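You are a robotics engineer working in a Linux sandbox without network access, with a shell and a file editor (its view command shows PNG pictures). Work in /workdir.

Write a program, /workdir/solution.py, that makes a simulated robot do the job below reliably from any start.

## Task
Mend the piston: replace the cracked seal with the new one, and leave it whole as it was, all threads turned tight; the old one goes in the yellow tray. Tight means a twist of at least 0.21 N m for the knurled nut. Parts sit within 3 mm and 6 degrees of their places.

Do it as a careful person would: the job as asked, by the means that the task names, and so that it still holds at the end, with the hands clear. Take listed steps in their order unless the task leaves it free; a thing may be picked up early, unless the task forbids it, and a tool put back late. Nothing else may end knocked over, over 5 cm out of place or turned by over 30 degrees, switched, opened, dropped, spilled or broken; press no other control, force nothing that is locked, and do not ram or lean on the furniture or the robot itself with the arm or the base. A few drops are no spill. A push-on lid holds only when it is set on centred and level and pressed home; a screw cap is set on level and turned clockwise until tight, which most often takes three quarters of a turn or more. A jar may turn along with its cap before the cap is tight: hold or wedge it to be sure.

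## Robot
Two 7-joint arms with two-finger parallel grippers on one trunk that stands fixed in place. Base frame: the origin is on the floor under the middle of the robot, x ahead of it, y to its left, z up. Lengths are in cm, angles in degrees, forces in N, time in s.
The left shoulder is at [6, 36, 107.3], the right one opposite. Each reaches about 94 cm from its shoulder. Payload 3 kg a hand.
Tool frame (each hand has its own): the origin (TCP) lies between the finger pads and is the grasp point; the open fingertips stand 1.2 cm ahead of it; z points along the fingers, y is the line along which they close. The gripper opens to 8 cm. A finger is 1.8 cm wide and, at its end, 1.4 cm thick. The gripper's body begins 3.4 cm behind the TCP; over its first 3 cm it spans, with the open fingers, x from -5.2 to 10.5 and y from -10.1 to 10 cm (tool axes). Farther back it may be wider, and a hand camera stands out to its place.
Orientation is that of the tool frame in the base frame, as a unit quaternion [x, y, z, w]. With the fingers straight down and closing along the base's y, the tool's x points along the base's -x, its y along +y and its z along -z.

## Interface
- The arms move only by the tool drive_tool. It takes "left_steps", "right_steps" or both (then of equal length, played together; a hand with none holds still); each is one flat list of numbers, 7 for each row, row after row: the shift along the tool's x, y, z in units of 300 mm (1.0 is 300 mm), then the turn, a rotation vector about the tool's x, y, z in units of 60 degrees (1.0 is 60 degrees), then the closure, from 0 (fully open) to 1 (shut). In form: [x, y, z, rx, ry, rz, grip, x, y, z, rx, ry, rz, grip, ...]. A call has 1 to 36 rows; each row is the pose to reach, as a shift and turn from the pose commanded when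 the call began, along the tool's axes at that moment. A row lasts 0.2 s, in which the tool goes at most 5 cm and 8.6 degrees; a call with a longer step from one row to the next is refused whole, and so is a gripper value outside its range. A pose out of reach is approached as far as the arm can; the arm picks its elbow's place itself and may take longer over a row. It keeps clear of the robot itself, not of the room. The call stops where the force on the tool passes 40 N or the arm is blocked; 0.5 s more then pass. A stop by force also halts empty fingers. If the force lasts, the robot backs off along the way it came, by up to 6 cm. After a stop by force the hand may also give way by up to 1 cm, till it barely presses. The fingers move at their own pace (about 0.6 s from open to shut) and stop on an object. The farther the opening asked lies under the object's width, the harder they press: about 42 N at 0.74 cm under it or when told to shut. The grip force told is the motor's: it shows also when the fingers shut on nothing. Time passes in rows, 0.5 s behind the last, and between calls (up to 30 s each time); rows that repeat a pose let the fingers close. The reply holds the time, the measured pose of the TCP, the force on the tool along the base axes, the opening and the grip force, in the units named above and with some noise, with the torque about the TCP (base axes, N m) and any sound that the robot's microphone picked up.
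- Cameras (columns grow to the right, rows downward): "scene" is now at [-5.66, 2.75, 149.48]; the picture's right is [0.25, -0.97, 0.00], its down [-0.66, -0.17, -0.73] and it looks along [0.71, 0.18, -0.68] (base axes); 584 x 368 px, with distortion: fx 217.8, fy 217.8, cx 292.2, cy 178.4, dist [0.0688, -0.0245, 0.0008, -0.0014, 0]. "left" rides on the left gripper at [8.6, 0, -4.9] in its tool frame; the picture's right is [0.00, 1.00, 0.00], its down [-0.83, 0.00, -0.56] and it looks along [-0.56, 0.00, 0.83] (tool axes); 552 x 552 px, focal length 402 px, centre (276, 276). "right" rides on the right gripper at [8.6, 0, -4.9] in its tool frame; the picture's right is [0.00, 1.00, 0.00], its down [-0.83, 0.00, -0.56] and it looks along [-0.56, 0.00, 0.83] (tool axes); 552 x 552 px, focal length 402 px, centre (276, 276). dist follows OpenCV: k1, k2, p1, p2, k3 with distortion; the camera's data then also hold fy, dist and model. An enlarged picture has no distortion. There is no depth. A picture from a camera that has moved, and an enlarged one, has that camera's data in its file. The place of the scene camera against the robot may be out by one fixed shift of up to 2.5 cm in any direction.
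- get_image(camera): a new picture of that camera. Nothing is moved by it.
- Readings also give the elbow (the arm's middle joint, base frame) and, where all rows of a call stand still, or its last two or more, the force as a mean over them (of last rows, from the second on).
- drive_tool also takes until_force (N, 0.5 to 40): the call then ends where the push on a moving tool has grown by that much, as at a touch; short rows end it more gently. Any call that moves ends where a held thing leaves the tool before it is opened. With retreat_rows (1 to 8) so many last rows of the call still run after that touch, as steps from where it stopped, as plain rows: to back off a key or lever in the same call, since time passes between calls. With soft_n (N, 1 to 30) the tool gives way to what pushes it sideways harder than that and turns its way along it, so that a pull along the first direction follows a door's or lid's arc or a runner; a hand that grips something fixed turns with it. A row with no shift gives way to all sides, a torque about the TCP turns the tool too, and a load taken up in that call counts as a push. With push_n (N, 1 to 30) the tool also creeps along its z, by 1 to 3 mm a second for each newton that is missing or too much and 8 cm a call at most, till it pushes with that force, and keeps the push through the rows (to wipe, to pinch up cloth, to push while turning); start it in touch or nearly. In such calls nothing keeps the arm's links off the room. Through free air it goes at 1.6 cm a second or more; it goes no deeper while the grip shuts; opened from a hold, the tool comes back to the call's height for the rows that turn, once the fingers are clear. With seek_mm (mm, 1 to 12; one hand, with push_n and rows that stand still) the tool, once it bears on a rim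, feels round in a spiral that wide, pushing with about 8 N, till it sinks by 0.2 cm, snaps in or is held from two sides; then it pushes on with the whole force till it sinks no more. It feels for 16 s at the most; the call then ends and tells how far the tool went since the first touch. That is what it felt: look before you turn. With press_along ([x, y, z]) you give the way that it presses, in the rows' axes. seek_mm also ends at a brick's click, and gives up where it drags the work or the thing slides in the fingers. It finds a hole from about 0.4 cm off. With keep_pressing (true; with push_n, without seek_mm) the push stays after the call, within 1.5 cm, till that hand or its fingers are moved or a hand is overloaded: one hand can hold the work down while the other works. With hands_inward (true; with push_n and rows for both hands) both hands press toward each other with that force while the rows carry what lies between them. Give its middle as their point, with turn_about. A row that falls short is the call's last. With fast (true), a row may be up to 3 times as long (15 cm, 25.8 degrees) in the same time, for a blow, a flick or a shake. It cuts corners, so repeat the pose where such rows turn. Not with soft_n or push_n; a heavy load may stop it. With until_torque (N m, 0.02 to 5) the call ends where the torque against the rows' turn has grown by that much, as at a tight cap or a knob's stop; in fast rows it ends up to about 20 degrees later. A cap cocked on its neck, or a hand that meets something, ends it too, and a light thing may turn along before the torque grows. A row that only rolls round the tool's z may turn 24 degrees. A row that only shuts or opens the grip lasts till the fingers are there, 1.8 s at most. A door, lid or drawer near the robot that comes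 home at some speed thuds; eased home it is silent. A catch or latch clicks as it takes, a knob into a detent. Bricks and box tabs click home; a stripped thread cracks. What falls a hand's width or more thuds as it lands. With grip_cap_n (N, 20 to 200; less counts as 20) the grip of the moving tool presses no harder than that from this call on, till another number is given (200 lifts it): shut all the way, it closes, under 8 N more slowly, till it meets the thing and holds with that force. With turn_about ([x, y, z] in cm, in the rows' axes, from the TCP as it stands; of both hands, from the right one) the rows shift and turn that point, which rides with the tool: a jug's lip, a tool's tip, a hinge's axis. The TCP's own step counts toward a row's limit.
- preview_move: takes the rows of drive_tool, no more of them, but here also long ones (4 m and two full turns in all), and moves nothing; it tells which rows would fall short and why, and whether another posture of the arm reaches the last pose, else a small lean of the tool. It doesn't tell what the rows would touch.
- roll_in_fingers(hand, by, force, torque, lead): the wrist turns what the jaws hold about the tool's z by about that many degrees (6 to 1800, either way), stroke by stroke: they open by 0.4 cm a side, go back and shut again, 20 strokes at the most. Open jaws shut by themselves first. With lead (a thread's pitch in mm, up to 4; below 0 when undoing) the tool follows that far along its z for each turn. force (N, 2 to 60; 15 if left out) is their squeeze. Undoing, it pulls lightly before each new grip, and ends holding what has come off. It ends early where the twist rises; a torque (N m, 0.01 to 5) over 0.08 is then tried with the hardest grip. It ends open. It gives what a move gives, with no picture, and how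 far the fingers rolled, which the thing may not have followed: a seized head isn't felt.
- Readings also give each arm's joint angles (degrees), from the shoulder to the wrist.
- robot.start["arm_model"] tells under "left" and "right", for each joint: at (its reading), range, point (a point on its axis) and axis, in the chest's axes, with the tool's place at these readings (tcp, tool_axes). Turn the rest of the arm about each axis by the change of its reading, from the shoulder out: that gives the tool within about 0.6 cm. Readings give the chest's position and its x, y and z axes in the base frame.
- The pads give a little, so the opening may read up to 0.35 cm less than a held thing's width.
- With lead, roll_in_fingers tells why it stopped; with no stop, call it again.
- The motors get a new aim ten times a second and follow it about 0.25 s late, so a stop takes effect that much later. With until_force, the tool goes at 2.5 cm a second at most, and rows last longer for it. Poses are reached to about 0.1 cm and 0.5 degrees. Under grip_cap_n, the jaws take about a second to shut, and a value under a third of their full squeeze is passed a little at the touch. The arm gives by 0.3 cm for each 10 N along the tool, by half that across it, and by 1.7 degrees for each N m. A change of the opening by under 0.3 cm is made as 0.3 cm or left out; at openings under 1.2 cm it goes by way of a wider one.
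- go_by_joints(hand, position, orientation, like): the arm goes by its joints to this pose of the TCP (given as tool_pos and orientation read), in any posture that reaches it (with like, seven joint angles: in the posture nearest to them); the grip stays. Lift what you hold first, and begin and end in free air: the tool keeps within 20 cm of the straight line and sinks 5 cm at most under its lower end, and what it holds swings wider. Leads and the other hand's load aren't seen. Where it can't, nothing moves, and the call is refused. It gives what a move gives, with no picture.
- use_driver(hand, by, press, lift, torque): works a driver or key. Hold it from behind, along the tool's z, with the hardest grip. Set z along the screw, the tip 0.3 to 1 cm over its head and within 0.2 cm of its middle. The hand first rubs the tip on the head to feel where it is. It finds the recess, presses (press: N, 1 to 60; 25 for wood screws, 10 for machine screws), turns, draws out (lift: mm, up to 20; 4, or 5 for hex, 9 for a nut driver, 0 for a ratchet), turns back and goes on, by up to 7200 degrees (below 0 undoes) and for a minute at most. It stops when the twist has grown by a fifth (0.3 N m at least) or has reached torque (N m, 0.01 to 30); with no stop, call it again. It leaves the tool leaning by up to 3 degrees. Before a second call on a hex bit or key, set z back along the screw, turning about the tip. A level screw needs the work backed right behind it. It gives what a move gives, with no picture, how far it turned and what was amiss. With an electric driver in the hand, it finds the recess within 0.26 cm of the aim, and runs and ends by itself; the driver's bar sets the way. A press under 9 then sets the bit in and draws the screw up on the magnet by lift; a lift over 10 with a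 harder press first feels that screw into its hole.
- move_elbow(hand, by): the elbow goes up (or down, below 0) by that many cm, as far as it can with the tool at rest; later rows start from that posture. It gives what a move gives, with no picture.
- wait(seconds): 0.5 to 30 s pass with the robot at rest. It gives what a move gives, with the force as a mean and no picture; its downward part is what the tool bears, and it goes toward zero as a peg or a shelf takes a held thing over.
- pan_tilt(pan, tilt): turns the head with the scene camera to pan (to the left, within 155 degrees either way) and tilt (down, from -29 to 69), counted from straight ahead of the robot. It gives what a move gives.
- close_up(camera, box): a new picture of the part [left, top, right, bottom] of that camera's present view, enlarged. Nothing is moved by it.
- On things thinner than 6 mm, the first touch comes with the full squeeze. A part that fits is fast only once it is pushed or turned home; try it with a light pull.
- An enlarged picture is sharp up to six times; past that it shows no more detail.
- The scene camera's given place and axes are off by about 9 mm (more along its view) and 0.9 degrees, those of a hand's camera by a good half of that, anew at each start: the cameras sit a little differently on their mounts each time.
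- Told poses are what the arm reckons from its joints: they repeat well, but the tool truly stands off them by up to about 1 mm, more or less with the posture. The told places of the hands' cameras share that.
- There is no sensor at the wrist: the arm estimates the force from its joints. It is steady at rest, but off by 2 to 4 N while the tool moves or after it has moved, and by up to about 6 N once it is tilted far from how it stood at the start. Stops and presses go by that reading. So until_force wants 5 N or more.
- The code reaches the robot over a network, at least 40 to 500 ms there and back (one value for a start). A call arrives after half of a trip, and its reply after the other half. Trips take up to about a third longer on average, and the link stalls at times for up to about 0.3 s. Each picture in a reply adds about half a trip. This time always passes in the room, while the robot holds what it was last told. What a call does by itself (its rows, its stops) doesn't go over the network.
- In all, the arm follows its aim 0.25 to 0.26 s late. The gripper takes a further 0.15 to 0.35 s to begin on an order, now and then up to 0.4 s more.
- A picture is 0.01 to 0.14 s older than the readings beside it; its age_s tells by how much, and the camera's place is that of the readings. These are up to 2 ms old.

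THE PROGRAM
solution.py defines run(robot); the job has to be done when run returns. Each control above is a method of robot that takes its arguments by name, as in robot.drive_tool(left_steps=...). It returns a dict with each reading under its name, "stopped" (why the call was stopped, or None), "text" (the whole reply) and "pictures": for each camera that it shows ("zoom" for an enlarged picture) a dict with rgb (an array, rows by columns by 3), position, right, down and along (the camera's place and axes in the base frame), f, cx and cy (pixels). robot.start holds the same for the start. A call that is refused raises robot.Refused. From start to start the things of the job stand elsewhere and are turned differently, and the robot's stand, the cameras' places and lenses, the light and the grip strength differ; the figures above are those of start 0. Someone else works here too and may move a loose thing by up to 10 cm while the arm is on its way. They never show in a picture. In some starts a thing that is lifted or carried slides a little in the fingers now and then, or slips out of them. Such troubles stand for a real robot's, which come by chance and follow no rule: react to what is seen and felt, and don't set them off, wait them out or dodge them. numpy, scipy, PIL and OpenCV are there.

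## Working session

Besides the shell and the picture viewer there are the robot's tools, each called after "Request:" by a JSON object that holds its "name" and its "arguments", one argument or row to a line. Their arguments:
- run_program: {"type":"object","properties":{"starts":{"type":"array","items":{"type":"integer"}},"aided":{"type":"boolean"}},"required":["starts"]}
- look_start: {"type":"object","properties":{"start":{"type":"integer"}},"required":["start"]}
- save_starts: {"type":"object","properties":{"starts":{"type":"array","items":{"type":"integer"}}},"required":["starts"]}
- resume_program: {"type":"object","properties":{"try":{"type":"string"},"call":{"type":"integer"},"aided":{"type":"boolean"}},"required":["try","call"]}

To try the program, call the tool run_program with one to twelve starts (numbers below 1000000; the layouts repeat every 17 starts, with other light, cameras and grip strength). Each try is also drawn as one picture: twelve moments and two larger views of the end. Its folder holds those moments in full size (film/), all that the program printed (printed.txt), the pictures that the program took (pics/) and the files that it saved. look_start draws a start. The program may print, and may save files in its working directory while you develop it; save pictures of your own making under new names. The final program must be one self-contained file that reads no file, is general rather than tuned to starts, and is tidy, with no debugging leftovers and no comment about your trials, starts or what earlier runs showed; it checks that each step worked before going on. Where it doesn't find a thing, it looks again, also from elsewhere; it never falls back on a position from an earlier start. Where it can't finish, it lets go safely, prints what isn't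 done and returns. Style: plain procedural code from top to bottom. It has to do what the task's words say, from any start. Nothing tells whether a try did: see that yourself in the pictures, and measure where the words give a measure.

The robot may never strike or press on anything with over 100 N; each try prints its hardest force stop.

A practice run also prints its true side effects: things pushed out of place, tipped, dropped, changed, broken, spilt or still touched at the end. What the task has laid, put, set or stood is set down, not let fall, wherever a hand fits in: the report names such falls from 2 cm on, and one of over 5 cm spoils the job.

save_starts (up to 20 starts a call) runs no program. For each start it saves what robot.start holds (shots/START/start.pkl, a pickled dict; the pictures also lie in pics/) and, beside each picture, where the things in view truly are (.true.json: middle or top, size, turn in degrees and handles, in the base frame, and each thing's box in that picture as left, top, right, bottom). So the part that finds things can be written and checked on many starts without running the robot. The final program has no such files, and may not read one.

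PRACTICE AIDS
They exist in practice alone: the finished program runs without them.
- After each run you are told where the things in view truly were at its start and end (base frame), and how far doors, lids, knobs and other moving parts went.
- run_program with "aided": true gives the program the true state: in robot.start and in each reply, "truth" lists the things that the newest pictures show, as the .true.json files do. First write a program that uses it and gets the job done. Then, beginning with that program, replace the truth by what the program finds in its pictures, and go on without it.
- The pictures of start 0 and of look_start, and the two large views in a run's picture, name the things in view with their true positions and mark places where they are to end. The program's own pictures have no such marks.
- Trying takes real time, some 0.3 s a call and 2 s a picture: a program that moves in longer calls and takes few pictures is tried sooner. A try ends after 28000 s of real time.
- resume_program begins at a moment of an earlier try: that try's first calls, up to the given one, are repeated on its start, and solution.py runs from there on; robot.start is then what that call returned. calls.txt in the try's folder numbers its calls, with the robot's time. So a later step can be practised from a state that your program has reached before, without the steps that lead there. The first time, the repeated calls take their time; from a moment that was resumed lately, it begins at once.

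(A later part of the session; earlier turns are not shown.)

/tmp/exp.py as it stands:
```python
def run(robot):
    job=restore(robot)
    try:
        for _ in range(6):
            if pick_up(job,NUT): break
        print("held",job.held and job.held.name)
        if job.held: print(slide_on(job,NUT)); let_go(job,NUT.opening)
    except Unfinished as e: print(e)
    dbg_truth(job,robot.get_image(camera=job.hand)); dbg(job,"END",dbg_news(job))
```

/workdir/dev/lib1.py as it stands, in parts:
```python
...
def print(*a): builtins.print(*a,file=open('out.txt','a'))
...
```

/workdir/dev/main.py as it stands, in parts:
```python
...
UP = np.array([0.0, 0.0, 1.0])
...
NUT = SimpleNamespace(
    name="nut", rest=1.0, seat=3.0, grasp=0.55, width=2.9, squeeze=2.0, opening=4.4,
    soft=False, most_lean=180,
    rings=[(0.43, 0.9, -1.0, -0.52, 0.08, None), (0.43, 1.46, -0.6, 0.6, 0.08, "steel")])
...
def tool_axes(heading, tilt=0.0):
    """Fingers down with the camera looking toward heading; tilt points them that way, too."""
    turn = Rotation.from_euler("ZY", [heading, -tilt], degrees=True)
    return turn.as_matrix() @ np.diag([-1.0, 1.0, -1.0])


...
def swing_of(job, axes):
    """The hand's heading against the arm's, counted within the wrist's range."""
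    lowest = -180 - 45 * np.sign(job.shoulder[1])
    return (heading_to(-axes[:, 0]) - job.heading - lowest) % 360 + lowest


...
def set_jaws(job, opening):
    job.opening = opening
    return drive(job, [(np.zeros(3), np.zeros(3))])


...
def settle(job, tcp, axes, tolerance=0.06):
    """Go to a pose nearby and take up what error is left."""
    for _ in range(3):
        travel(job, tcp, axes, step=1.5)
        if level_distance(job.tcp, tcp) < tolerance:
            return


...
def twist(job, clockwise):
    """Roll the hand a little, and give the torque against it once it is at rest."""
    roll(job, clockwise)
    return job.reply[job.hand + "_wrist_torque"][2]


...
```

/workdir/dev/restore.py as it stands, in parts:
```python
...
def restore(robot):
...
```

```bash
cd /workdir && sed -n 935,1371p dev/main.py
```

```text
# ---------------------------------------------------------------- handling parts

def note_grasp(job, part, found):
    """Note that the hand holds a part, and where its middle and its axis are in the tool's axes."""
    job.held = part
    job.grasp, job.grasp_axis = (found.place - job.tcp) @ job.axes, found.axis @ job.axes


def let_go(job, opening):
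    set_jaws(job, opening)
    job.held = None
    rise(job)


def lose(job, part):
    """Give up on a part that is not where it was thought to be. It has to be looked for anew."""
    let_go(job, part.opening)
    job.fresh = False
    return False


def on_table(job, part, guess, near=False):
    """How a part is seen on the table at a guess, whichever way it lies; None if it is not.

    A look from near by has to be surer than one from above.
    """
    span, least_quality = (1.2, 0.44) if near else (2.0, 0.33)
    found = measure(job, part, guess, span, part.most_lean, least_quality)
    if found and -0.4 * span < found.place[2] - resting_height(part, found.axis) - job.table < 2.5:
        return found
    return None


def without(job, part, middle, axis):
    """The mapped points less those on a part that lies on the table."""
    return job.points[(level_distance(job.points, middle) > part.width / 2 + 0.9)
                      | (job.points[:, 2] > middle[2] + resting_height(part, axis) + 1.4)]


def grasp_point(part, middle, axis, axes):
    """The TCP that holds a lying part with the fingertips just clear of the ground."""
    corner = FINGER_WIDTH / 2 * abs(axes[2, 0]) - FINGERTIP * (1 + axes[2, 2])
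    return middle + max(0.3, part.rest + part.grasp + corner - resting_height(part, axis)) * UP


def go_over(job, part, middle, axis=UP):
    """Go over a part on the table, turned as is best for taking it. Gives those axes, or None."""
    plan = plan_approach(job, grasp_point(part, middle, axis, tool_axes(0)), part.opening,
                         without(job, part, middle, axis), axis=axis)
    dbg(job, "plan", part.name, middle, axis, "room", plan.room, None if plan.axes is None else (round(swing_of(job, plan.axes)), round(righting_tilt(UP @ plan.axes))))  #DBG
    if plan.room > -0.6:
        hover(job, middle, plan.axes)
    return plan.axes if plan.room > -0.6 else None


def find_part(job, part):
    """Look closely at the likely places of a part until it is seen. Gives it and the tool axes."""
    for place in likely_places(job, part):
        axes = go_over(job, part, place)
        if axes is None and go_over(job, part, place + 3 * UP) is None:  # it may stand on its edge
            continue
        found = on_table(job, part, place)
        if found and (axes is None or level_distance(found.place, place) > 0.8):
            axes = go_over(job, part, found.place, found.axis if found.degrees > 60 else UP)
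        if found and axes is not None and lower(job, found.place + 4.3 * UP, axes) < 0.3:
            found = on_table(job, part, found.place, near=True)
            if found and found.degrees > LEANING:
                axes = go_over(job, part, found.place, found.axis)
            if found and axes is not None:
                return found, axes
    raise Unfinished("the %s was not found within reach" % part.name)


def pick_up(job, part):
    """Find a part on the table, take it and lift it clear. Gives whether it is held, upright.

    A part that lay askew, or had to be taken at a slant, is only set down again on a free spot.
    """
    job.opening = part.opening
    found, axes = find_part(job, part)
    tcp = grasp_point(part, found.place, found.axis, axes)
    if lower(job, tcp + 3.5 * UP, axes) > 0.3:
        return lose(job, part)
    settle(job, tcp + 2.0 * UP, axes)
    if lower(job, tcp, axes) > 0.4 or not grip(job, part):
        return lose(job, part)
    note_grasp(job, part, found)
    job.points = without(job, part, found.place, found.axis)
    rise(job)
    if not holds(job, part):
        return lose(job, part)
    if found.degrees > LEANING or abs(righting_tilt(job.grasp_axis)) > 20:
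        set_aside(job, part)
    return job.held is part


def set_down(job, part, place, axes, opening):
    """Lower the held part onto the surface at place. Gives whether the hand is rid of it."""
    tcp = place + resting_height(part, axes @ job.grasp_axis) * UP - axes @ job.grasp
    travel(job, at_height(tcp, job.tcp[2]), axes)
    tcp[2] = max(tcp[2], place[2] + FINGERTIP + 0.15)
    left = lower(job, tcp, axes, beyond=0.5)
    dbg(job, "set down", part.name, job.tcp, left, dbg_news(job))  #DBG
    if left > 1.5 and holds(job, part):
        rise(job)
        return False
    let_go(job, opening)
    return True


def set_aside(job, part):
    """Put the held part on a free spot of the table. Gives whether it is then seen there."""
    for _ in range(5):
        spot, axes = free_spot(job, part)
        hover(job, spot, level(axes))
        if not holds(job, part):
            return lose(job, part)
        job.points = np.vstack([job.points, spot + circle(part.width / 2, 1.2, 16)])
        free = bare_radius(picture(job), spot) > part.width / 2 + 1.5
        dbg(job, "free", free, "tilt", righting_tilt(UP @ axes), "for", righting_tilt(job.grasp_axis))  #DBG
        if free and set_down(job, part, spot, axes, part.opening):
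            hover(job, spot, level(axes))
            found = on_table(job, part, spot + part.rest * UP)
            if found is None:
                return lose(job, part)
            job.left_at[part.name] = found.place
            return True
    raise Unfinished("the %s could not be set down" % part.name)


def on_piston(job, part):
    """How a part is seen on the piston, seated or not; None if two views do not show it."""
    swing = np.clip(swing_of(job, job.axes), -60, 60)
    for turn in (0, -np.copysign(50, swing)):
        hover(job, job.piston, tool_axes(job.heading + swing + turn))
        found = measure(job, part, job.piston + (part.seat + 0.5) * UP, 1.2, 45 if part.soft else 0)
        if (found and level_distance(found.place, job.piston) < 1.3
                and found.place[2] > job.piston[2] + part.seat - 0.3):
            return found
    return None


def seated(job, part, found, tolerance=0.15):
    return (found is not None and level_distance(found.place, job.piston) < 0.2
            and found.degrees < 4 and abs(found.place[2] - job.piston[2] - part.seat) < tolerance)


def grip_on_piston(job, part, found, depth=0.0):
    """Take hold of a part on the piston, depth lower than usual. Gives whether it is held."""
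    tcp, axes = found.place + (part.grasp - depth) * UP, job.axes
    job.opening = part.opening
    if found.degrees > LEANING:
        axes = plan_approach(job, tcp, part.opening, np.zeros((0, 3)), [0], found.axis).axes
        hover(job, job.piston, axes)
    settle(job, at_height(tcp, job.piston[2] + PISTON_TOP + 1.5), axes)
    if lower(job, tcp, axes) < 0.3 and grip(job, part):
        note_grasp(job, part, found)
        return True
    let_go(job, part.opening)
    return False


def draw_off(job, part):
    """Lift the held part straight off the stud. Gives whether it is still held."""
    for _ in range(4):
        if not move(job, job.piston + HOVER * UP, step=0.5, until_force=20):
            break
    dbg(job, "drawn off", part.name, job.tcp, job.reply[job.hand + "_gripper_width"], job.reply[job.hand + "_finger_force"], dbg_news(job))  #DBG
    return (job.tcp[2] > job.piston[2] + HOVER - 0.5 and holds(job, part)) or lose(job, part)


def unscrew_nut(job, found):
    """Turn the nut until a light pull lifts it. The hand ends holding it."""
    start, height = tool_axes(job.heading - SWING), found.place[2] + NUT.grasp
    highest = job.piston[2] + STUD_TOP - 0.5 + NUT.rest + NUT.grasp
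    job.opening = NUT.opening
    hover(job, job.piston, start)
    for _ in range(30):
        settle(job, at_height(job.piston, height), start, tolerance=0.12)
        if not grip(job, NUT):
            break
        roll(job, -2 * SWING)
        height = min(height + PITCH * 2 * SWING / 360, highest)
        dbg(job, "unscrew", _, job.tcp, job.reply[job.hand + "_elbow"], job.reply[job.hand + "_joint angles"][6], dbg_news(job))  #DBG
        if (height > job.piston[2] + NUT.seat + NUT.grasp + 0.5
                and not move(job, job.tcp + 0.5 * UP, step=0.25, until_force=7)):
            note_grasp(job, NUT, SimpleNamespace(place=job.tcp - NUT.grasp * UP, axis=UP))
            return True
        set_jaws(job, NUT.opening)
        roll(job, 2 * SWING)
    let_go(job, NUT.opening)
    return False


def lift_off(job, part, found):
    """Take a part that is on the piston and lift it clear. Gives whether it is held."""
    gripped = unscrew_nut(job, found) if part is NUT else grip_on_piston(job, part, found)
    return gripped and draw_off(job, part)


def take_off(job, part):
    """Take the nut or the disc off the piston and set it aside."""
    for _ in range(5):
        found = on_piston(job, part)
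        if found is None or (lift_off(job, part, found) and set_aside(job, part)):
            return
    raise Unfinished("the %s would not come off" % part.name)


def tray_approach(job, tray):
    """Where to set the old seal down, in the tray's middle if there is room, and the tool axes."""
    rim = lattice((7.5, 7.5, 0), (0.3, 0.3, 1)).reshape(-1, 3) + tray.floor
    rim = rim[np.abs(over_tray(tray, rim) + 0.15) < 0.15] + (TRAY_RIM - TRAY_FLOOR) * UP
    others = job.points[(over_tray(tray, job.points) > 1) | (job.points[:, 2] > job.table + 3.2)]
    plans = []
    for shift in (0, 2.2, -2.2):
        place = tray.floor + shift * along(tray.heading)
        plan = plan_approach(job, place + (OLD_SEAL.rest + OLD_SEAL.grasp) * UP, OLD_SEAL.width,
                             np.vstack([others, rim]))
        dbg(job, "tray plan", place, tray.heading, "room", plan.room, None if plan.axes is None else (round(swing_of(job, plan.axes)), round(np.degrees(np.arccos(min(1, -plan.axes[2, 2]))))))  #DBG
        plans.append((plan.room, place, plan.axes))
        if plan.room > 0.3:
            break
    room, place, axes = max(plans, key=lambda plan: plan[0])
    if room < -1.0:
        raise Unfinished("the tray is out of reach")
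    return place, axes


def lay_in_tray(job, tray):
    """Carry the held old seal to the tray and set it down. Gives whether it is then seen there."""
    for _ in range(6):
        place, axes = tray_approach(job, tray)
        hover(job, place, axes)
        if not holds(job, OLD_SEAL):
            return False
        seen = find_tray(job, [picture(job)], place)
        dbg(job, "tray seen", seen.floor, seen.heading, seen.score, dbg_news(job))  #DBG
        shift = seen.floor - tray.floor
        turn = abs((seen.heading - tray.heading + 90) % 180 - 90)
        if seen.score < 0.4:
            set_aside(job, OLD_SEAL)
            return False
        if np.linalg.norm(shift) > 0.8 or turn > 12:
            job.points = job.points[(over_tray(tray, job.points) > 1)
                                    | (job.points[:, 2] > job.table + 3.2)]
            tray = seen
        elif set_down(job, OLD_SEAL, place + shift, axes, OLD_SEAL.width + 0.6):
            view = picture(job)
            middle, score = search_level([view], OLD_SEAL.rings, seen.floor + OLD_SEAL.rest * UP, 4)
            seen = find_tray(job, [view], place)
            dbg(job, "in tray", seen.floor, seen.score, middle, score, over_tray(seen, middle), dbg_news(job))  #DBG
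            return seen.score > 0.4 and score > 0.3 and over_tray(seen, middle) < -2.0
    raise Unfinished("the old seal could not be set down in the tray")


def discard_old_seal(job):
    for _ in range(6):
        tray = locate_tray(job)
        found = on_piston(job, OLD_SEAL)
        if found:
            hover(job, job.piston, level(tray_approach(job, tray)[1]))
            held = grip_on_piston(job, OLD_SEAL, found, depth=0.6) and draw_off(job, OLD_SEAL)
        else:
            held = pick_up(job, OLD_SEAL)
        if held:
            if lay_in_tray(job, tray):
                return
            lose(job, OLD_SEAL)
    raise Unfinished("the old seal did not get into the tray")


def measure_held(job, part):
    found = measure(job, part, job.tcp + job.axes @ job.grasp, 0.8)
    if found:
        note_grasp(job, part, found)
    return found


def centre_held(job, part, height):
    """Level the held part and bring it onto the piston's axis at a height. Gives the tool axes."""
    found = measure_held(job, part)
    if found is None:
        return None
    axes = job.axes
    if found.degrees > 1.0:
        righting = found.degrees * unit(np.cross(found.axis, UP))
        axes = Rotation.from_rotvec(righting, degrees=True).as_matrix() @ axes
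    settle(job, job.piston + height * UP - axes @ job.grasp, axes)
    return axes


def slide_on(job, part):
    """Bring the held part down the stud as far as it goes without turning. Gives whether it did."""
    hover(job, job.piston, job.axes)
    if not holds(job, part):
        return False
    entry = (SPIGOT_TOP if part.soft else STUD_TOP) + part.rest
    goal = entry - 0.6 if part is NUT else part.seat
    if part.soft:
        # The seal is squeezed oval until it is around the stud, so it is measured there.
        axes = job.axes
        settle(job, at_height(job.piston - axes @ job.grasp, job.tcp[2]), axes)
        if lower(job, job.piston + (entry + 1.0) * UP - axes @ job.grasp, axes) > 0.4:
            return False
    axes = centre_held(job, part, entry + 0.5)
    if axes is None:
        return False
    tcp = job.piston + goal * UP - axes @ job.grasp
    left = lower(job, tcp, axes, beyond=0.3)
    dbg(job, "slid", part.name, job.tcp, left, dbg_news(job))  #DBG
    if left > 0.3 and holds(job, part):
        drive(job, [(np.zeros(3), np.zeros(3))] * 3, push_n=10, seek_mm=4,
              press_along=(-UP @ job.axes).tolist())
        dbg(job, "sought", part.name, job.tcp, job.tcp[2] - tcp[2], dbg_news(job))  #DBG
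        left = lower(job, at_height(job.tcp, tcp[2]), axes, beyond=0.3)
        dbg(job, "slid", part.name, job.tcp, left, dbg_news(job))  #DBG
        found = measure_held(job, part)
        if found:
            left = found.place[2] - job.piston[2] - goal
    return left < 0.3 and holds(job, part)


def twist(job, clockwise):
    """Roll the hand a little, and give the torque against it once it is at rest."""
    roll(job, clockwise)
    return job.reply[job.hand + "_wrist_torque"][2]


def tighten_nut(job):
    """Twist the nut in small steps with the full grip. Gives whether it was felt to be tight."""
    idle = np.mean([twist(job, 3) for _ in range(5)])
    set_jaws(job, NUT.squeeze)
    felt, best = [0.0] * 3, 0.0
    while len(felt) < 45 and best < FINGER_TIGHT:
        felt.append(twist(job, 2) - idle)
        best = max(best, np.mean(felt[-4:]))
    dbg(job, "tighten", round(best, 2), idle, np.array(felt[3:]), dbg_news(job))  #DBG
    return best > TIGHT_ENOUGH


def screw_on_nut(job):
    """Run the nut down with a light grip, then tighten it. Gives whether it is tight."""
    start = tool_axes(job.heading + SWING)
    middle, heights = job.tcp + job.axes @ job.grasp, [np.inf, np.inf]
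    set_jaws(job, NUT.width - 0.3)
    if job.axes[2, 2] < -0.998:
        roll(job, swing_of(job, job.axes) + SWING + 1, until_torque=0.25)
    for _ in range(30):
        set_jaws(job, NUT.opening)
        job.held = None
        if job.axes[2, 2] < -0.998:
            roll(job, swing_of(job, job.axes) - SWING - 1)
        settle(job, at_height(job.piston, middle[2] + NUT.grasp), start, tolerance=0.12)
        found = measure(job, NUT, middle, 0.5, most_lean=0)
        if found is None or level_distance(found.place, job.piston) > 0.4:
            found = on_piston(job, NUT)
            if found is None or level_distance(found.place, job.piston) > 0.4:
                return False
            hover(job, job.piston, start)
            settle(job, at_height(job.piston, found.place[2] + NUT.grasp), start, tolerance=0.12)
        middle = found.place
        heights.append(middle[2])
        if seated(job, NUT, found, tolerance=0.25) and heights[-3] - heights[-1] < 0.04:
            roll(job, 40)
            settle(job, at_height(job.piston, job.tcp[2]), job.axes, tolerance=0.1)
            if tighten_nut(job):
                return True
            heights = [np.inf, np.inf]
        else:
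            set_jaws(job, NUT.width - 0.3)
            roll(job, 2 * SWING, until_torque=0.25)
            dbg(job, "screw", _, middle[2] - job.piston[2] - NUT.seat, swing_of(job, job.axes), job.reply[job.hand + "_finger_force"], dbg_news(job))  #DBG
    return False


def put_on(job, part):
    """Fetch a part and seat it on the piston; the nut is also turned tight."""
    found = None
    for _ in range(9):
        if not (lift_off(job, part, found) if found else pick_up(job, part)):
            found = found and on_piston(job, part)
            continue
        fast = part is not NUT
        if slide_on(job, part):
            fast = fast or screw_on_nut(job)
            let_go(job, part.opening)
        elif holds(job, part):
            rise(job)
            set_aside(job, part)
        else:
            lose(job, part)
        found = on_piston(job, part)
        if fast and seated(job, part, found):
            return
    raise Unfinished("the %s could not be seated" % part.name)


def withdraw(job):
    """Set down whatever is still held and take the hand away from the work."""
    if job.piston is None:
        return
    if job.held:
        try:
            rise(job)
            set_aside(job, job.held)
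        except Unfinished:
            lower(job, at_height(job.tcp, job.table + FINGERTIP), job.axes)
    let_go(job, max(job.opening, 5.6))
    travel(job, job.tcp + 14 * UP - 12 * along(job.heading), tool_axes(job.heading))


def run(robot):
    job = SimpleNamespace(robot=robot, reply=robot.start, opening=8.0, heading=0.0, piston=None,
                          mount=np.zeros(6), held=None, fresh=False, first_views=None, left_at={})
    steps = [("find the piston", sight_piston), ("measure the piston", calibrate),
             ("map the table", lambda job: survey(job, job.piston)),
             ("take off the nut", lambda job: take_off(job, NUT)),
             ("take off the crown disc", lambda job: take_off(job, DISC)),
             ("lay the old seal in the tray", discard_old_seal),
             ("fit the new seal", lambda job: put_on(job, NEW_SEAL)),
             ("refit the crown disc", lambda job: put_on(job, DISC)),
             ("refit and tighten the nut", lambda job: put_on(job, NUT))]
    try:
        while steps:
            dbg(job, "==", steps[0][0])  #DBG
            steps[0][1](job)
            steps.pop(0)
        print("Done: the piston has its new seal and is tight; the old seal is in the tray.")
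    except (Unfinished, robot.Refused) as trouble:
        print("Stopped: %s. Not done: %s." % (trouble, "; ".join(name for name, _ in steps)))
    try:
        withdraw(job)
    except (Unfinished, robot.Refused) as trouble:
        print("The hand could not be taken clear: %s." % trouble)
    dbg(job, "END", dbg_news(job))  #DBG
```

```bash
cd /workdir && ls runs | tail -5 && ls runs/*034* | head -30 && cat dev/odd.sh
```

```text
034_start146
034_start147
034_start148
034_start149
034_start150
runs/034_start139:
calls.txt
film
film.png
fit001.jpg
fit002.jpg
fit003.jpg
fit004.jpg
fit005.jpg
fit006.jpg
fit007.jpg
fit008.jpg
fit009.jpg
fit010.jpg
fit011.jpg
fit012.jpg
fit013.jpg
fit014.jpg
fit015.jpg
fit016.jpg
fit017.jpg
fit018.jpg
fit019.jpg
fit020.jpg
fit021.jpg
fit022.jpg
fit023.jpg
fit024.jpg
fit025.jpg
fit026.jpg
#!/bin/bash
# odd.sh run : unusual events
for d in runs/$1_start*; do echo "-- $d"; awk '/ survey /{n++; if(n==1) next} /gripped/||/squared/||/ unscrew /||/ screw /||/  cal /{next} /NOT HELD|sought|survey|free False|passed its limit|blocked|Stopped|thud|crack[^e]|sound/ || (/left the tool/ && !/cra/) || (/  fit / && $(NF>0?0:0) ~ / q 0\.([0-2]|3[0-5])/) {print substr($0,1,'${2:-150}')} / tighten /{ if ($2=="tighten") {s=$0; sub(/\[.*\] /,"",s); sub(/\{.*/,"",s); print substr($0,1,170)}}' $d/out.txt; done
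```

```bash
cd /workdir && for s in 139 140 141 142 143 144 145 146 147 148 149 150; do echo "--$s"; grep -A3 " tighten " runs/034_start$s/out.txt | grep -v "==" | grep -v "fit " | head -3 | cut -c1-420; done
```

```text
--139
 341.1 plan nut [ 77.69 -10.91  75.17] [0. 0. 1.] room 2.287 (7, 0)
 369.0 squared 12.5 [12.3, 25.4, 0.4, 100.7, 0.1, 53.8, 0.2] [0.06 0.01 0.02]
--
--140
 379.8 find nut [67.26 18.47 75.06] 0.57 
 379.8 plan nut [67.26 18.47 75.06] [0. 0. 1.] room 2.236 (62, 0)
--
--141
 528.6 find nut [ 59.81 -22.95  75.05] 0.577 
 528.6 plan nut [ 59.81 -22.95  75.05] [0. 0. 1.] room 1.429 (-9, 0)
--
--142
 379.2 plan nut [65.31 22.3  74.55] [0. 0. 1.] room 2.105 (7, 9)
--
 607.7 tighten 0.43 0.088 [ 0.5   0.39  0.32  0.34  0.3   0.27  0.28  0.2   0.28  0.13  0.05  0.02 -0.09 -0.14 -0.14  0.09  0.33  0.37  0.23  0.45  0.37  0.24  0.33  0.4   0.34  0.35  0.36  0.19  0.17  0.2   0.07  0.06  0.04
--143
 342.4 plan nut [67.29 18.37 74.96] [0. 0. 1.] room 1.926 (62, 0)
--
 560.0 tighten 0.43 -0.026 [ 0.46  0.37  0.11  0.06  0.13  0.02  0.31  0.16  0.05 -0.03 -0.02  0.24  0.42  0.49  0.59] {'knu': ([71.8, 27.2, 84.4], -63.0, 0)}
--144
 393.1 plan nut [ 59.51 -16.82  75.18] [0. 0. 1.] room 2.13 (-3, 0)
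--
 564.1 tighten 0.43 -0.058 [0.36 0.37 0.51 0.39 0.46] {'knu': ([70.0, -21.5, 84.4], -86.0, 0)}
--145
 375.3 plan nut [61.   27.19 75.31] [0. 0. 1.] room 2.226 (-1, 0)
--
 540.4 tighten 0.43 0.126 [ 0.27  0.07  0.09 -0.18 -0.18  0.04  0.01  0.24  0.29  0.41  0.32  0.51  0.45] {'knu': ([71.8, 27.2, 84.4], -126.0, 0)}
--146
 310.4 plan nut [ 60.8  -27.7   75.21] [0. 0. 1.] room 2.127 (-4, 0)
 331.9 squared 15.9 [12.1, 25.2, 0.6, 100.8, -0.1, 54.1, 0.3] [-0.01 -0.01  0.01]
--
--147
 344.2 plan nut [ 61.04 -14.24  75.33] [0. 0. 1.] room 2.455 (-21, 0)
--
 507.9 tighten 0.45 -0.018 [ 0.1   0.02 -0.   -0.06 -0.13 -0.21  0.29  0.33  0.37  0.41  0.68] {'knu': ([70.0, -21.5, 84.4], -107.0, 0)}
--148
 400.0 plan nut [57.61 29.24 75.34] [0. 0. 1.] room 2.488 (17, 0)
--
 592.1 tighten 0.49 0.022 [ 0.26  0.22  0.21  0.1   0.14  0.02 -0.02  0.2   0.42  0.53  0.44  0.58] {'knu': ([68.2, 30.8, 84.4], -126.0, 0)}
--149
 353.7 plan nut [67.85 16.14 75.23] [0. 0. 1.] room 2.111 (42, 0)
--
 541.2 tighten 0.38 0.032 [ 0.17  0.13  0.22  0.09 -0.03  0.09 -0.17 -0.19 -0.26 -0.16  0.05  0.09  0.05  0.16  0.29  0.34  0.38  0.46  0.36  0.22  0.35  0.19  0.15  0.17  0.02  0.06  0.15  0.13 -0.01 -0.28 -0.17 -0.12  0.04
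--150
 313.9 find nut [70.99 19.44 75.07] 0.439 
 313.9 plan nut [70.99 19.44 75.07] [0. 0. 1.] room 0.321 (65, 25)
--
```

```bash
cd /workdir && for s in 146 149 142; do echo "--$s"; awk '/== refit and tighten/{f=1} f' runs/034_start$s/out.txt | grep -E " screw | tighten |fit .* nut|@" | cut -c1-330 | tail -22; done
```

```text
--146
 417.6   fit 32 nut [ 69.94 -21.54  84.92] off [-0.01  0.02 -0.08] lean 0.039 q 0.726 
 422.6 screw 5 0.22 -100.971 18.9 {'knu': ([70.0, -21.5, 84.7], 19.0, 0)}
 427.9   fit 33 nut [ 69.94 -21.55  84.86] off [ 0.   -0.01 -0.06] lean 0.126 q 0.712 
 431.6 screw 6 0.157 -100.485 24.3 {'knu': ([70.0, -21.5, 84.6], 179.0, 0)}
 436.3   fit 34 nut [ 69.94 -21.55  84.78] off [-0.    0.01 -0.08] lean 0.211 q 0.724 
 440.4 screw 7 0.077 -100.809 19.1 {'knu': ([70.0, -21.5, 84.6], -17.0, 0)}
 445.4   fit 35 nut [ 69.94 -21.56  84.73] off [-0.01 -0.01 -0.05] lean 0.334 q 0.671 
 449.2 screw 8 0.026 -100.322 25.4 {'knu': ([70.0, -21.5, 84.5], 143.0, 0)}
 454.2   fit 36 nut [ 69.94 -21.55  84.65] off [ 0.    0.01 -0.08] lean 0.141 q 0.684 
 458.0 screw 9 -0.05 -100.729 18.6 {'knu': ([70.0, -21.5, 84.4], -52.0, 0)}
 463.0   fit 37 nut [ 69.95 -21.56  84.6 ] off [ 0.01 -0.   -0.06] lean 0.199 q 0.665 {'knu': ([70.0, -21.5, 84.4], -53.0, 0)}
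 466.4     @ [ 69.97 -21.43  85.17] F [1.6, 0.4, -0.3] Tz 0.15 w 2.83 20.3 ['stopped in row 7 (right hand): the torque grew by the amount asked'] {'knu': ([70.0, -21.5, 84.4], -160.0, 0)}
 466.4 screw 10 -0.107 -29.451 20.3 
 471.1   fit 38 nut [ 69.95 -21.56  84.56] off [-0.    0.   -0.03] lean 0.106 q 0.703 
 474.3     @ [ 69.98 -21.64  85.24] F [-0.1, -0.6, 0.1] Tz -0.08 w 2.94 22.6 ['stopped in row 2 (right hand): the torque grew by the amount asked'] 
 474.3 screw 11 -0.138 70.19 22.6 
 477.7   fit 39 nut [ 69.93 -21.54  84.55] off [-0.02  0.01 -0.02] lean 0.252 q 0.667 
 480.2     @ [ 70.02 -21.5   85.08] F [0.2, -1.2, 0.0] Tz -0.02 w 2.83 8.1 ['stopped in row 2 (right hand): the torque grew by the amount asked'] {'knu': ([70.0, -21.5, 84.4], -148.0, 0)}
 480.2 screw 12 -0.156 92.846 8.1 
 483.0   fit 40 nut [ 69.95 -21.56  84.55] off [ 0.02 -0.02  0.01] lean 0.269 q 0.675 
 506.9 tighten 0.44 -0.042 [0.26 0.18 0.29 0.34 0.29 0.41 0.26 0.27 0.29 0.17 0.17 0.2  0.06 0.17 0.11 0.02 0.12 0.32 0.48 0.53 0.41] {'knu': ([70.0, -21.5, 84.4], -162.0, 0)}
 510.2   fit 41 nut [ 69.93 -21.52  84.66] off [-0.03  0.03 -0.55] lean 0.667 q 0.722 {'knu': ([70.0, -21.5, 84.4], -163.0, 0)}
--149
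 435.5   fit 33 nut [75.32 23.67 84.96] off [-0.03 -0.02 -0.04] lean 0.022 q 0.742 {'knu': ([75.3, 23.7, 84.8], -95.0, 0)}
 439.5 screw 5 0.28 -100.723 18.3 {'knu': ([75.3, 23.7, 84.7], 69.0, 0)}
 444.1   fit 34 nut [75.35 23.68 84.89] off [ 0.03  0.   -0.07] lean 0.026 q 0.731 
 448.1 screw 6 0.206 -100.563 24.4 {'knu': ([75.3, 23.7, 84.6], -131.0, 0)}
 452.7   fit 35 nut [75.35 23.68 84.83] off [ 0.    0.   -0.06] lean 0.079 q 0.729 
 457.2 screw 7 0.143 -101.071 19.1 {'knu': ([75.3, 23.7, 84.5], 33.0, 0)}
 461.8   fit 36 nut [75.36 23.69 84.75] off [ 0.01  0.01 -0.08] lean 0.159 q 0.732 
 466.5 screw 8 0.067 -100.244 24.6 {'knu': ([75.3, 23.7, 84.5], -167.0, 0)}
 472.0   fit 37 nut [75.35 23.68 84.68] off [-0.01 -0.   -0.07] lean 0.12 q 0.736 
 475.8 screw 9 -0.002 -100.404 18.4 {'knu': ([75.3, 23.7, 84.4], -2.0, 0)}
 481.4   fit 38 nut [75.35 23.67 84.61] off [ 0.   -0.01 -0.07] lean 0.069 q 0.722 {'knu': ([75.3, 23.7, 84.4], -3.0, 0)}
 484.3     @ [75.32 23.74 85.24] F [0.3, -0.6, 2.4] Tz 0.08 w 2.83 20.3 ['stopped in row 4 (left hand): the torque grew by the amount asked'] {'knu': ([75.3, 23.7, 84.4], -39.0, 0)}
 484.3 screw 10 -0.071 43.314 20.3 
 487.7   fit 39 nut [75.37 23.67 84.6 ] off [ 0.02 -0.   -0.02] lean 0.113 q 0.723 
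 491.4     @ [75.4  23.78 85.15] F [-2.5, 1.2, -0.3] Tz 0.17 w 2.87 21.8 ['stopped in row 5 (left hand): the torque grew by the amount asked'] {'knu': ([75.3, 23.7, 84.4], -62.0, 0)}
 491.4 screw 11 -0.089 16.726 21.8 
 494.8   fit 40 nut [75.36 23.68 84.57] off [-0.01  0.01 -0.03] lean 0.098 q 0.72 
 497.3     @ [75.33 23.7  85.11] F [0.4, 0.1, 0.8] Tz -0.02 w 2.96 27.2 ['stopped in row 3 (left hand): the torque grew by the amount asked'] {'knu': ([75.3, 23.7, 84.4], -58.0, 0)}
 497.3 screw 12 -0.118 81.82 27.2 
 500.2   fit 41 nut [75.36 23.67 84.58] off [-0.   -0.01  0.01] lean 0.096 q 0.712 
 541.2 tighten 0.38 0.032 [ 0.17  0.13  0.22  0.09 -0.03  0.09 -0.17 -0.19 -0.26 -0.16  0.05  0.09  0.05  0.16  0.29  0.34  0.38  0.46  0.36  0.22  0.35  0.19  0.15  0.17  0.02  0.06  0.15  0.13 -0.01 -0.28 -0.17 -0.12  0.04
 544.4   fit 42 nut [75.33 23.75 84.68] off [-0.01  0.02 -0.51] lean 0.352 q 0.673 
--142
 473.8   fit 31 nut [75.37 23.61 84.93] off [ 0.01  0.02 -0.08] lean 0.137 q 0.713 
 478.5 screw 5 0.268 -100.755 17.8 {'knu': ([75.3, 23.7, 84.7], 177.0, 0)}
 483.6   fit 32 nut [75.37 23.62 84.88] off [-0.01  0.01 -0.05] lean 0.095 q 0.703 
 488.4 screw 6 0.222 -100.755 26.7 {'knu': ([75.3, 23.7, 84.7], -24.0, 0)}
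 493.5   fit 33 nut [75.38 23.62 84.8 ] off [ 0.01  0.   -0.08] lean 0.059 q 0.699 
 499.6 screw 7 0.142 -100.755 20.6 {'knu': ([75.3, 23.7, 84.6], 141.0, 0)}
 505.5   fit 34 nut [75.34 23.61 84.72] off [-0.04 -0.02 -0.07] lean 0.104 q 0.714 
 510.8 screw 8 0.067 -100.595 23.1 {'knu': ([75.3, 23.7, 84.5], -59.0, 0)}
 516.1   fit 35 nut [75.35 23.61 84.67] off [ 0.01  0.   -0.05] lean 0.149 q 0.73 
 522.3 screw 9 0.016 -100.661 17.7 {'knu': ([75.3, 23.7, 84.5], 105.0, 0)}
 528.4   fit 36 nut [75.38 23.61 84.59] off [ 0.03  0.   -0.08] lean 0.107 q 0.714 
 535.4     @ [75.33 23.67 85.14] F [-0.6, -0.2, -2.0] Tz -0.05 w 2.96 23.2 ['stopped in row 9 (left hand): the torque grew by the amount asked'] {'knu': ([75.3, 23.7, 84.4], -88.0, 0)}
 535.4 screw 10 -0.068 -95.575 23.2 
 540.8   fit 37 nut [75.37 23.6  84.54] off [-0.01 -0.01 -0.05] lean 0.2 q 0.696 
 544.0     @ [75.31 23.62 85.18] F [0.7, -1.1, -2.1] Tz 0.02 w 2.92 21.6 ['stopped in row 3 (left hand): the torque grew by the amount asked'] {'knu': ([75.3, 23.7, 84.4], -99.0, 0)}
 544.0 screw 11 -0.12 82.203 21.6 
 547.8   fit 38 nut [75.39 23.63 84.51] off [ 0.02  0.03 -0.02] lean 0.259 q 0.672 
 551.1     @ [75.27 23.56 85.03] F [-1.7, -2.7, -0.1] Tz 0.28 w 2.94 23.5 ['stopped in row 3 (left hand): the torque grew by the amount asked'] {'knu': ([75.3, 23.7, 84.4], -104.0, 0)}
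 551.1 screw 12 -0.145 76.925 23.5 
 555.7   fit 39 nut [75.37 23.61 84.54] off [-0.02 -0.03  0.03] lean 0.177 q 0.676 
 607.7 tighten 0.43 0.088 [ 0.5   0.39  0.32  0.34  0.3   0.27  0.28  0.2   0.28  0.13  0.05  0.02 -0.09 -0.14 -0.14  0.09  0.33  0.37  0.23  0.45  0.37  0.24  0.33  0.4   0.34  0.35  0.36  0.19  0.17  0.2   0.07  0.06  0.04
 611.7   fit 40 nut [75.33 23.63 84.62] off [-0.01  0.01 -0.53] lean 0.352 q 0.676 
```

```bash
cd /workdir && cat dev/restore.py; cat dev/build.py; tail -60 runs/034_start149/calls.txt | cut -c1-150 | head -70; ls /workdir/dev/*.py /tmp/*.py 2>/dev/null | tail -30
```

```text
import sys,re,pickle,base64,zlib
# restore.py RUN exp.py : solution.py = main + job rebuilt from that run's log + experiment
run,exp=sys.argv[1:3]
log=open('/workdir/runs/%s/out.txt'%run).read().split('\n')
g=re.findall(r'\[(.*?)\]',[l for l in log if ' mount [' in l][-1])
white=re.findall(r'\[(.*?)\]',[l for l in log if ' sight [' in l][-1])[-1]
hand={'l':'left','r':'right'}[open('/workdir/runs/%s/trace.txt'%run).read().strip().split('\n')[-1].split()[1]]
f=lambda s:[float(x) for x in s.split()]
head='''
def restore(robot):
    job = SimpleNamespace(robot=robot, reply=robot.start, opening=8.0, heading=0.0, piston=None, mount=np.zeros(6), held=None, first_views=None, fresh=False, left_at={})
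    job.hand=%r; job.shoulder=np.array([6,36 if job.hand=="left" else -36,107.3]); job.piston=np.array(%r); job.table=job.piston[2]-PISTON_OVER_TABLE
    job.heading=heading_to(job.piston-job.shoulder); job.white=np.array(%r,np.float32); job.mount=np.r_[%r,np.radians(%r)]
    read(job, robot.wait(seconds=0.5)); job.opening=5.6; job.points=np.zeros((0,3)); note_camera(job)
    try:
        d=pickle.load(open(%r,'rb')); job.first_views=job.views=[[SimpleNamespace(cache={},**w) for w in vs] for vs in d['views']]; job.points=d['points']
    except OSError as e: print('no pickle',e)
    return job
'''%(hand,f(g[0]),f(white),f(g[1]),f(g[2]),'/workdir/runs/%s/survey1.pkl'%run)
open('/workdir/solution.py','w').write(open('/workdir/dev/main.py').read()+head+open(exp).read())
import sys
s=open('/workdir/dev/main.py').read()
if len(sys.argv)>1 and sys.argv[1]=='clean': s=''.join(l for l in s.splitlines(True) if not l.rstrip().endswith('#DBG'))
open('/workdir/solution.py','w').write(s)
327 498.5 s drive_tool
328 499.2 s drive_tool
329 500.2 s drive_tool
330 500.3 s close_up
331 501.5 s drive_tool
332 502.5 s drive_tool
333 503.2 s drive_tool
334 504.0 s drive_tool
335 504.8 s drive_tool
336 505.6 s drive_tool
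337 506.4 s drive_tool
338 507.6 s drive_tool
339 508.4 s drive_tool
340 509.2 s drive_tool
341 510.0 s drive_tool
342 510.9 s drive_tool
343 511.6 s drive_tool
344 512.4 s drive_tool
345 513.2 s drive_tool
346 514.0 s drive_tool
347 514.8 s drive_tool
348 515.6 s drive_tool
349 516.5 s drive_tool
350 517.3 s drive_tool
351 518.1 s drive_tool
352 518.9 s drive_tool
353 519.7 s drive_tool
354 520.5 s drive_tool
355 521.2 s drive_tool
356 522.0 s drive_tool
357 522.8 s drive_tool
358 523.6 s drive_tool
359 524.4 s drive_tool
360 525.2 s drive_tool
361 526.0 s drive_tool
362 526.8 s drive_tool
363 527.6 s drive_tool
364 528.4 s drive_tool
365 529.2 s drive_tool
366 529.9 s drive_tool
367 530.7 s drive_tool
368 531.5 s drive_tool
369 532.3 s drive_tool
370 533.1 s drive_tool
371 533.9 s drive_tool
372 534.7 s drive_tool
373 535.7 s drive_tool
374 536.5 s drive_tool
375 537.3 s drive_tool
376 538.0 s drive_tool
377 538.8 s drive_tool
378 539.6 s drive_tool
379 540.4 s drive_tool
380 541.2 s drive_tool
381 542.2 s drive_tool
382 543.4 s drive_tool
383 544.4 s drive_tool
384 544.4 s close_up
385 545.8 s drive_tool
386 547.9 s drive_tool
/workdir/dev/ds.py
/workdir/dev/lib0.py
/workdir/dev/lib1.py
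/workdir/dev/logm.py
/workdir/dev/main.py
/workdir/dev/main_015.py
/workdir/dev/main_022.py
/workdir/dev/main_031.py
/workdir/dev/main_034.py
/workdir/dev/mont.py
/workdir/dev/restore.py
/workdir/dev/t1.py
/workdir/dev/t2.py
/workdir/dev/t20.py
/workdir/dev/t21.py
/workdir/dev/t22.py
/workdir/dev/t23.py
/workdir/dev/t3.py
/workdir/dev/t30.py
/workdir/dev/t31.py
/workdir/dev/t32.py
/workdir/dev/t33.py
/workdir/dev/t4.py
/workdir/dev/t40.py
/workdir/dev/t41.py
/workdir/dev/t5.py
/workdir/dev/t6.py
/workdir/dev/t7.py
/workdir/dev/t8.py
/workdir/dev/vis.py
```

```bash
cd /workdir && for s in 139 140 141 142 143 144 145 146 147 148 149 150; do echo -n "$s  "; grep -o "'knu': ([^)]*)" runs/034_start$s/out.txt | sed -n '1p;$p' | tr '\n' ' '; echo; done; cat runs/034_start149/printed.txt | head -20
```

```text
139  'knu': ([70.0, -21.5, 84.4], -90.0, 0) 'knu': ([70.0, -21.5, 84.4], -111.0, 0) 
140  'knu': ([71.8, 27.2, 84.4], -45.0, 0) 'knu': ([71.8, 27.2, 84.4], -63.0, 0) 
141  'knu': ([70.0, -21.5, 84.4], -90.0, 0) 'knu': ([70.0, -21.5, 84.4], 172.0, 0) 
142  'knu': ([75.3, 23.7, 84.4], -45.0, 0) 'knu': ([75.3, 23.7, 84.4], -110.0, 0) 
143  'knu': ([71.8, 27.2, 84.4], -45.0, 0) 'knu': ([71.8, 27.2, 84.4], -63.0, 0) 
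144  'knu': ([70.0, -21.5, 84.4], -90.0, 0) 'knu': ([70.0, -21.5, 84.4], -86.0, 0) 
145  'knu': ([71.8, 27.2, 84.4], -45.0, 0) 'knu': ([71.8, 27.2, 84.4], -126.0, 0) 
146  'knu': ([70.0, -21.5, 84.4], -90.0, 0) 'knu': ([70.0, -21.5, 84.4], -163.0, 0) 
147  'knu': ([70.0, -21.5, 84.4], -90.0, 0) 'knu': ([70.0, -21.5, 84.4], -107.0, 0) 
148  'knu': ([68.2, 30.8, 84.4], -45.0, 0) 'knu': ([68.2, 30.8, 84.4], -126.0, 0) 
149  'knu': ([75.3, 23.7, 84.4], -45.0, 0) 'knu': ([75.3, 23.7, 84.4], -70.0, 0) 
150  'knu': ([75.3, 23.7, 84.4], -45.0, 0) 'knu': ([75.3, 23.7, 84.4], 79.0, 0) 
Done: the piston has its new seal and is tight; the old seal is in the tray.
```

```bash
cd /workdir && cat > /tmp/exp.py <<'EOF'
def run(robot):
    job = restore(robot)
    def yaw(): return job.T['knu'][1]
    set_jaws(job, NUT.opening)
    tcp = job.piston + (NUT.seat + NUT.grasp - 0.08) * UP
    out = open('curve.txt', 'w')
    def sweep(tag, sign, n, swing):
        set_jaws(job, NUT.opening)
        settle(job, tcp, tool_axes(job.heading + swing), tolerance=0.1)
        idle = np.mean([twist(job, 3 * sign) for _ in range(5)])
        y0 = yaw()
        set_jaws(job, NUT.squeeze)
        builtins.print(tag, 'idle %.2f' % idle, 'yaw', y0, '->', yaw(), file=out)
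        for k in range(n):
            t = twist(job, 2 * sign) - idle
            builtins.print(tag, k, '%.1f %.0f %.2f %.2f %.1f' % (swing_of(job, job.axes), yaw(), t, job.reply[job.hand + '_gripper_width'], job.reply[job.hand + '_finger_force']), file=out)
        out.flush()
    sweep('undo0', -1, 40, -40)
    sweep('do1', 1, 70, 70)
    sweep('undo1', -1, 40, -47)
    sweep('do2', 1, 70, 63)
    sweep('undo2', -1, 40, -33)
    sweep('do3', 1, 70, 77)
    set_jaws(job, NUT.opening)
EOF
python dev/restore.py 034_start149 /tmp/exp.py && echo ok
```

```text
ok
```

Request:
{"name": "resume_program", "arguments": {
  "try": "034_start149",
  "call": 380,
  "aided": true
}}

```text
start 149: the program ran to its end; ended at 859 s after 383 calls; force stops 0; side effects: none; picture: runs/035_start149/film.png
truly, at the start (base frame, cm): new seal middle [77.1, 33.1, 74.5], turned 149.0 degrees; brass crown disc middle [75.3, 23.7, 83.1], turned -45.0 degrees; knurled nut middle [75.3, 23.7, 84.4], turned -45.0 degrees; cracked seal middle [75.3, 23.7, 82.1], turned -45.0 degrees; tray top [78.1, 9.1, 74.4], turned -44.0 degrees; walnut tamper grip middle [53.0, 37.5, 75.8], turned -45.0 degrees; brass pommel middle [50.1, 31.7, 74.9], turned -45.0 degrees; blue levelling collar middle [59.3, 42.3, 74.5], turned -45.0 degrees; red towel middle [37.5, 63.4, 76.2], its own corners [[34.0, 59.0, 74.3], [45.9, 56.8, 75.3], [45.7, 61.9, 74.3], [27.9, 70.1, 74.3]], 22% lying open; tamping disc middle [65.2, 48.6, 77.7], turned -45.0 degrees; yellow tray middle [78.1, 9.1, 75.1], turned -44.0 degrees
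truly, at the end (base frame, cm): new seal middle [75.3, 23.7, 82.1], turned 150.0 degrees; brass crown disc middle [75.3, 23.7, 83.1], turned -86.0 degrees; knurled nut middle [75.3, 23.7, 84.4], turned -70.0 degrees; cracked seal middle [78.3, 9.0, 74.9], turned -45.0 degrees; tray top [78.1, 9.0, 74.4], turned -44.0 degrees; yellow tray middle [78.1, 9.0, 75.1], turned -44.0 degrees; leaflet middle [93.7, 37.1, 87.3], turned -45.0 degrees; blue levelling collar middle [59.3, 42.3, 74.5], turned -45.0 degrees; walnut tamper grip middle [53.0, 37.5, 75.8], turned -45.0 degrees; brass pommel middle [50.1, 31.7, 74.9], turned -45.0 degrees; tamping disc middle [65.2, 48.6, 77.7], turned -45.0 degrees; door middle [47.5, -54.6, 99.9], turned to 0.0 degrees (shut 0.0, open 100.0)
truly, parts that move: door turns from 0 (shut) to 100 (open) degrees: 0 at the start, 0 to 0 on the way, 0 at the end
```

```bash
cd /workdir && cat > /tmp/pl.py <<'EOF'
import sys,numpy as np,cv2
from collections import OrderedDict
D=OrderedDict()
for l in open(sys.argv[1]):
    p=l.split()
    if p[1]=='idle': print(l.strip()); continue
    D.setdefault(p[0],[]).append([float(x) for x in p[2:]])
for k,v in D.items():
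    v=np.array(v); print(k)
    print(' yaw',' '.join('%4d'%x for x in v[:,1]))
    print(' tq ',' '.join('%4d'%(100*x) for x in v[:,2]))
    print(' w  ',' '.join('%4d'%(100*x) for x in v[:,3]))
    print(' F  ',' '.join('%4d'%(x) for x in v[:,4]))
EOF
python /tmp/pl.py runs/035_start149/curve.txt
```

```text
undo0 idle -0.07 yaw -70.0 -> -70.0
do1 idle -0.08 yaw 8.0 -> 8.0
undo1 idle -0.06 yaw -71.0 -> -71.0
do2 idle -0.09 yaw -36.0 -> -35.0
undo2 idle -0.02 yaw -72.0 -> -72.0
do3 idle -0.17 yaw -21.0 -> -21.0
undo0
 yaw  -70  -69  -67  -65  -63  -62  -60  -57  -55  -53  -51  -49  -47  -45  -43  -41  -38  -37  -34  -32  -30  -28  -26  -24  -22  -20  -18  -16  -14  -12  -10   -8   -6   -4   -2    0    2    4    6    8
 tq   -32  -39  -42  -28  -31  -19  -26  -28   -9   -9  -10   -5   -6   -8   -9   -3   -1    5   -4   -6    2    2   -5   -7  -14  -15  -11   -5    2   -2   -2    1   12    9    9   10   15    8   11    9
 w    282  282  282  282  282  282  282  282  282  282  282  282  282  282  282  282  282  282  282  282  282  282  282  282  282  282  282  282  282  282  282  282  282  282  282  282  282  282  282  282
 F     41   41   42   41   41   42   41   42   41   41   42   41   42   42   41   42   41   41   41   41   41   42   41   42   41   41   41   41   42   41   41   41   41   41   42   41   41   41   41   41
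do1
 yaw    6    4    2    0   -2   -4   -6   -8  -10  -12  -14  -16  -18  -20  -22  -24  -26  -28  -30  -32  -34  -36  -38  -40  -42  -44  -46  -47  -49  -51  -53  -55  -56  -58  -60  -61  -63  -65  -67  -67  -67  -67  -68  -68  -68  -68  -68  -68  -68  -68  -68  -68  -68  -68  -68  -68  -68  -68  -69  -70  -70  -70  -70  -71  -71  -71  -71  -71  -71  -71
 tq     2    1   -2   11    4    7    4    7    9    6    2    4    4    4   12    9    6    5    5    4    1    4   -1   10   12   11   15    7   17   20   24   28   28   46   37   51   51   51   62   57   57   56   55   36   31   31   25   13   21   16   27   13   11    1   -1   32   46   77   69   73   55   48   34   36   31   24   30   15   18   19
 w    282  282  282  282  282  282  282  282  282  282  282  282  282  282  282  282  282  282  282  282  282  282  282  282  282  282  282  282  282  282  282  282  282  282  282  282  282  283  283  285  287  289  290  292  292  293  293  293  292  292  292  289  288  285  283  282  281  281  281  284  285  288  289  292  292  292  292  292  292  292
 F     34   33   34   34   33   33   34   34   33   33   33   33   33   33   33   33   33   33   33   33   33   33   33   33   33   33   33   33   34   33   33   34   34   34   34   33   34   33   33   34   35   36   37   37   37   37   37   37   38   37   37   37   35   34   33   33   41   41   42   42   42   41   41   42   41   42   41   42   42   41
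undo1
 yaw  -71  -71  -71  -71  -71  -70  -70  -70  -69  -69  -69  -69  -68  -68  -68  -68  -68  -68  -68  -68  -68  -68  -68  -68  -66  -64  -63  -60  -58  -56  -54  -52  -50  -48  -46  -44  -42  -40  -38  -36
 tq     5   10    8  -23  -47  -51  -42  -38  -25  -15  -30  -27  -22  -25  -22  -22   -3  -11    2    8   21   16   -9  -13  -41  -32  -13  -25  -16  -17  -14  -13  -16   -6   -8   -3    3   -6   -1    3
 w    287  285  283  283  283  284  286  288  290  292  292  293  293  294  294  293  292  292  290  288  286  283  282  282  282  282  282  282  282  282  282  282  282  282  282  282  282  282  282  282
 F     36   35   34   34   34   35   35   37   37   37   39   38   38   39   39   39   38   38   37   36   35   34   34   34   34   34   34   34   34   34   34   34   34   34   34   34   34   34   33   34
do2
 yaw  -37  -39  -41  -43  -45  -46  -48  -50  -52  -54  -56  -57  -59  -61  -62  -64  -65  -66  -66  -66  -66  -67  -67  -67  -67  -67  -67  -67  -67  -67  -67  -67  -67  -67  -67  -67  -69  -69  -69  -69  -70  -70  -70  -70  -70  -70  -70  -70  -70  -70  -70  -70  -70  -70  -70  -71  -71  -71  -71  -71  -72  -72  -72  -72  -72  -72  -72  -72  -72  -72
 tq     4    9    7   17   14   21   19   21   30   28   20   33   36   48   35   35   46   61   59   37   47   48   32   37   37   38   26   18   17   11    0    8    2   26   43   59   77   72   63   63   60   53   48   51   51   33   33   24   17   18   12   -2  -10   32   50   79   69   60   49   42   47   45   46   45   36   38   26   13   14   17
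 w    282  283  282  282  282  282  283  282  282  282  282  283  283  283  283  283  283  285  287  289  290  292  293  294  294  294  294  293  292  290  288  286  283  281  281  281  281  283  285  288  289  290  292  292  292  292  292  292  290  288  286  283  281  281  281  281  283  285  288  289  292  292  292  292  292  292  292  289  288  285
 F     33   34   33   33   33   33   33   33   33   34   33   33   33   33   34   33   33   35   36   35   36   37   37   38   38   38   38   38   37   37   35   34   33   41   41   42   41   41   42   42   41   41   42   42   41   42   42   41   42   42   42   41   41   41   41   41   42   42   42   42   41   41   42   42   41   41   42   41   42   42
undo2
 yaw  -72  -72  -71  -71  -71  -71  -71  -71  -71  -71  -71  -71  -71  -71  -71  -70  -68  -67  -65  -63  -60  -58  -56  -54  -52  -50  -48  -46  -44  -42  -40  -38  -36  -34  -31  -29  -28  -26  -23  -21
 tq   -31  -43  -26  -28  -36   -8   -8  -20  -16    9   -1   10   16   21  -28  -57  -39  -42  -24  -45  -34  -24  -13  -20  -21  -12   -8   -7   -3  -13   -4   -2    1    0    9    4   -2    1    0   -3
 w    290  292  293  293  294  294  294  293  292  292  289  287  285  282  282  282  282  282  282  282  282  282  282  282  282  282  282  282  282  282  282  282  282  282  282  282  282  282  282  282
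 F     36   36   36   37   37   37   37   36   36   35   35   33   33   41   41   41   41   41   40   40   40   40   40   40   40   40   40   41   40   40   40   40   41   41   40   40   41   40   40   40
do3
 yaw  -23  -25  -27  -29  -31  -33  -35  -37  -38  -41  -43  -44  -46  -48  -50  -52  -53  -55  -57  -59  -60  -62  -64  -65  -65  -66  -66  -66  -66  -66  -67  -67  -67  -67  -67  -67  -67  -67  -67  -67  -67  -67  -67  -67  -68  -68  -68  -68  -68  -68  -68  -68  -68  -68  -68  -68  -68  -68  -68  -68  -68  -69  -69  -69  -69  -69  -70  -70  -70  -70
 tq     9   13   12    6    7    4    6    3    8   22   16   20   23   28   30   31   37   39   40   48   61   68   75   74   77   69   55   53   48   57   48   43   38   31   24   18   24    7    2    1   22   48   57   50   50   60   45   44   35   35   18   23    6   11   10   15    6   -2   -6   23   45   60   45   31   36   33   27   31   26   19
 w    282  282  282  282  282  282  282  282  282  282  282  282  282  282  282  282  282  282  282  282  282  282  282  283  285  287  289  290  292  293  293  294  294  293  293  292  290  288  286  284  283  283  283  286  287  289  292  292  293  293  294  294  293  293  292  290  288  286  283  283  283  284  286  288  290  292  293  294  294  294
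 F     34   33   33   34   33   34   33   33   33   33   34   33   33   33   33   33   33   33   34   34   33   34   33   34   35   35   36   37   38   37   38   38   38   38   38   37   37   35   35   34   34   33   34   35   35   36   36   37   37   38   38   38   37   38   36   37   35   34   33   33   34   34   34   36   37   37   38   38   38   38
```

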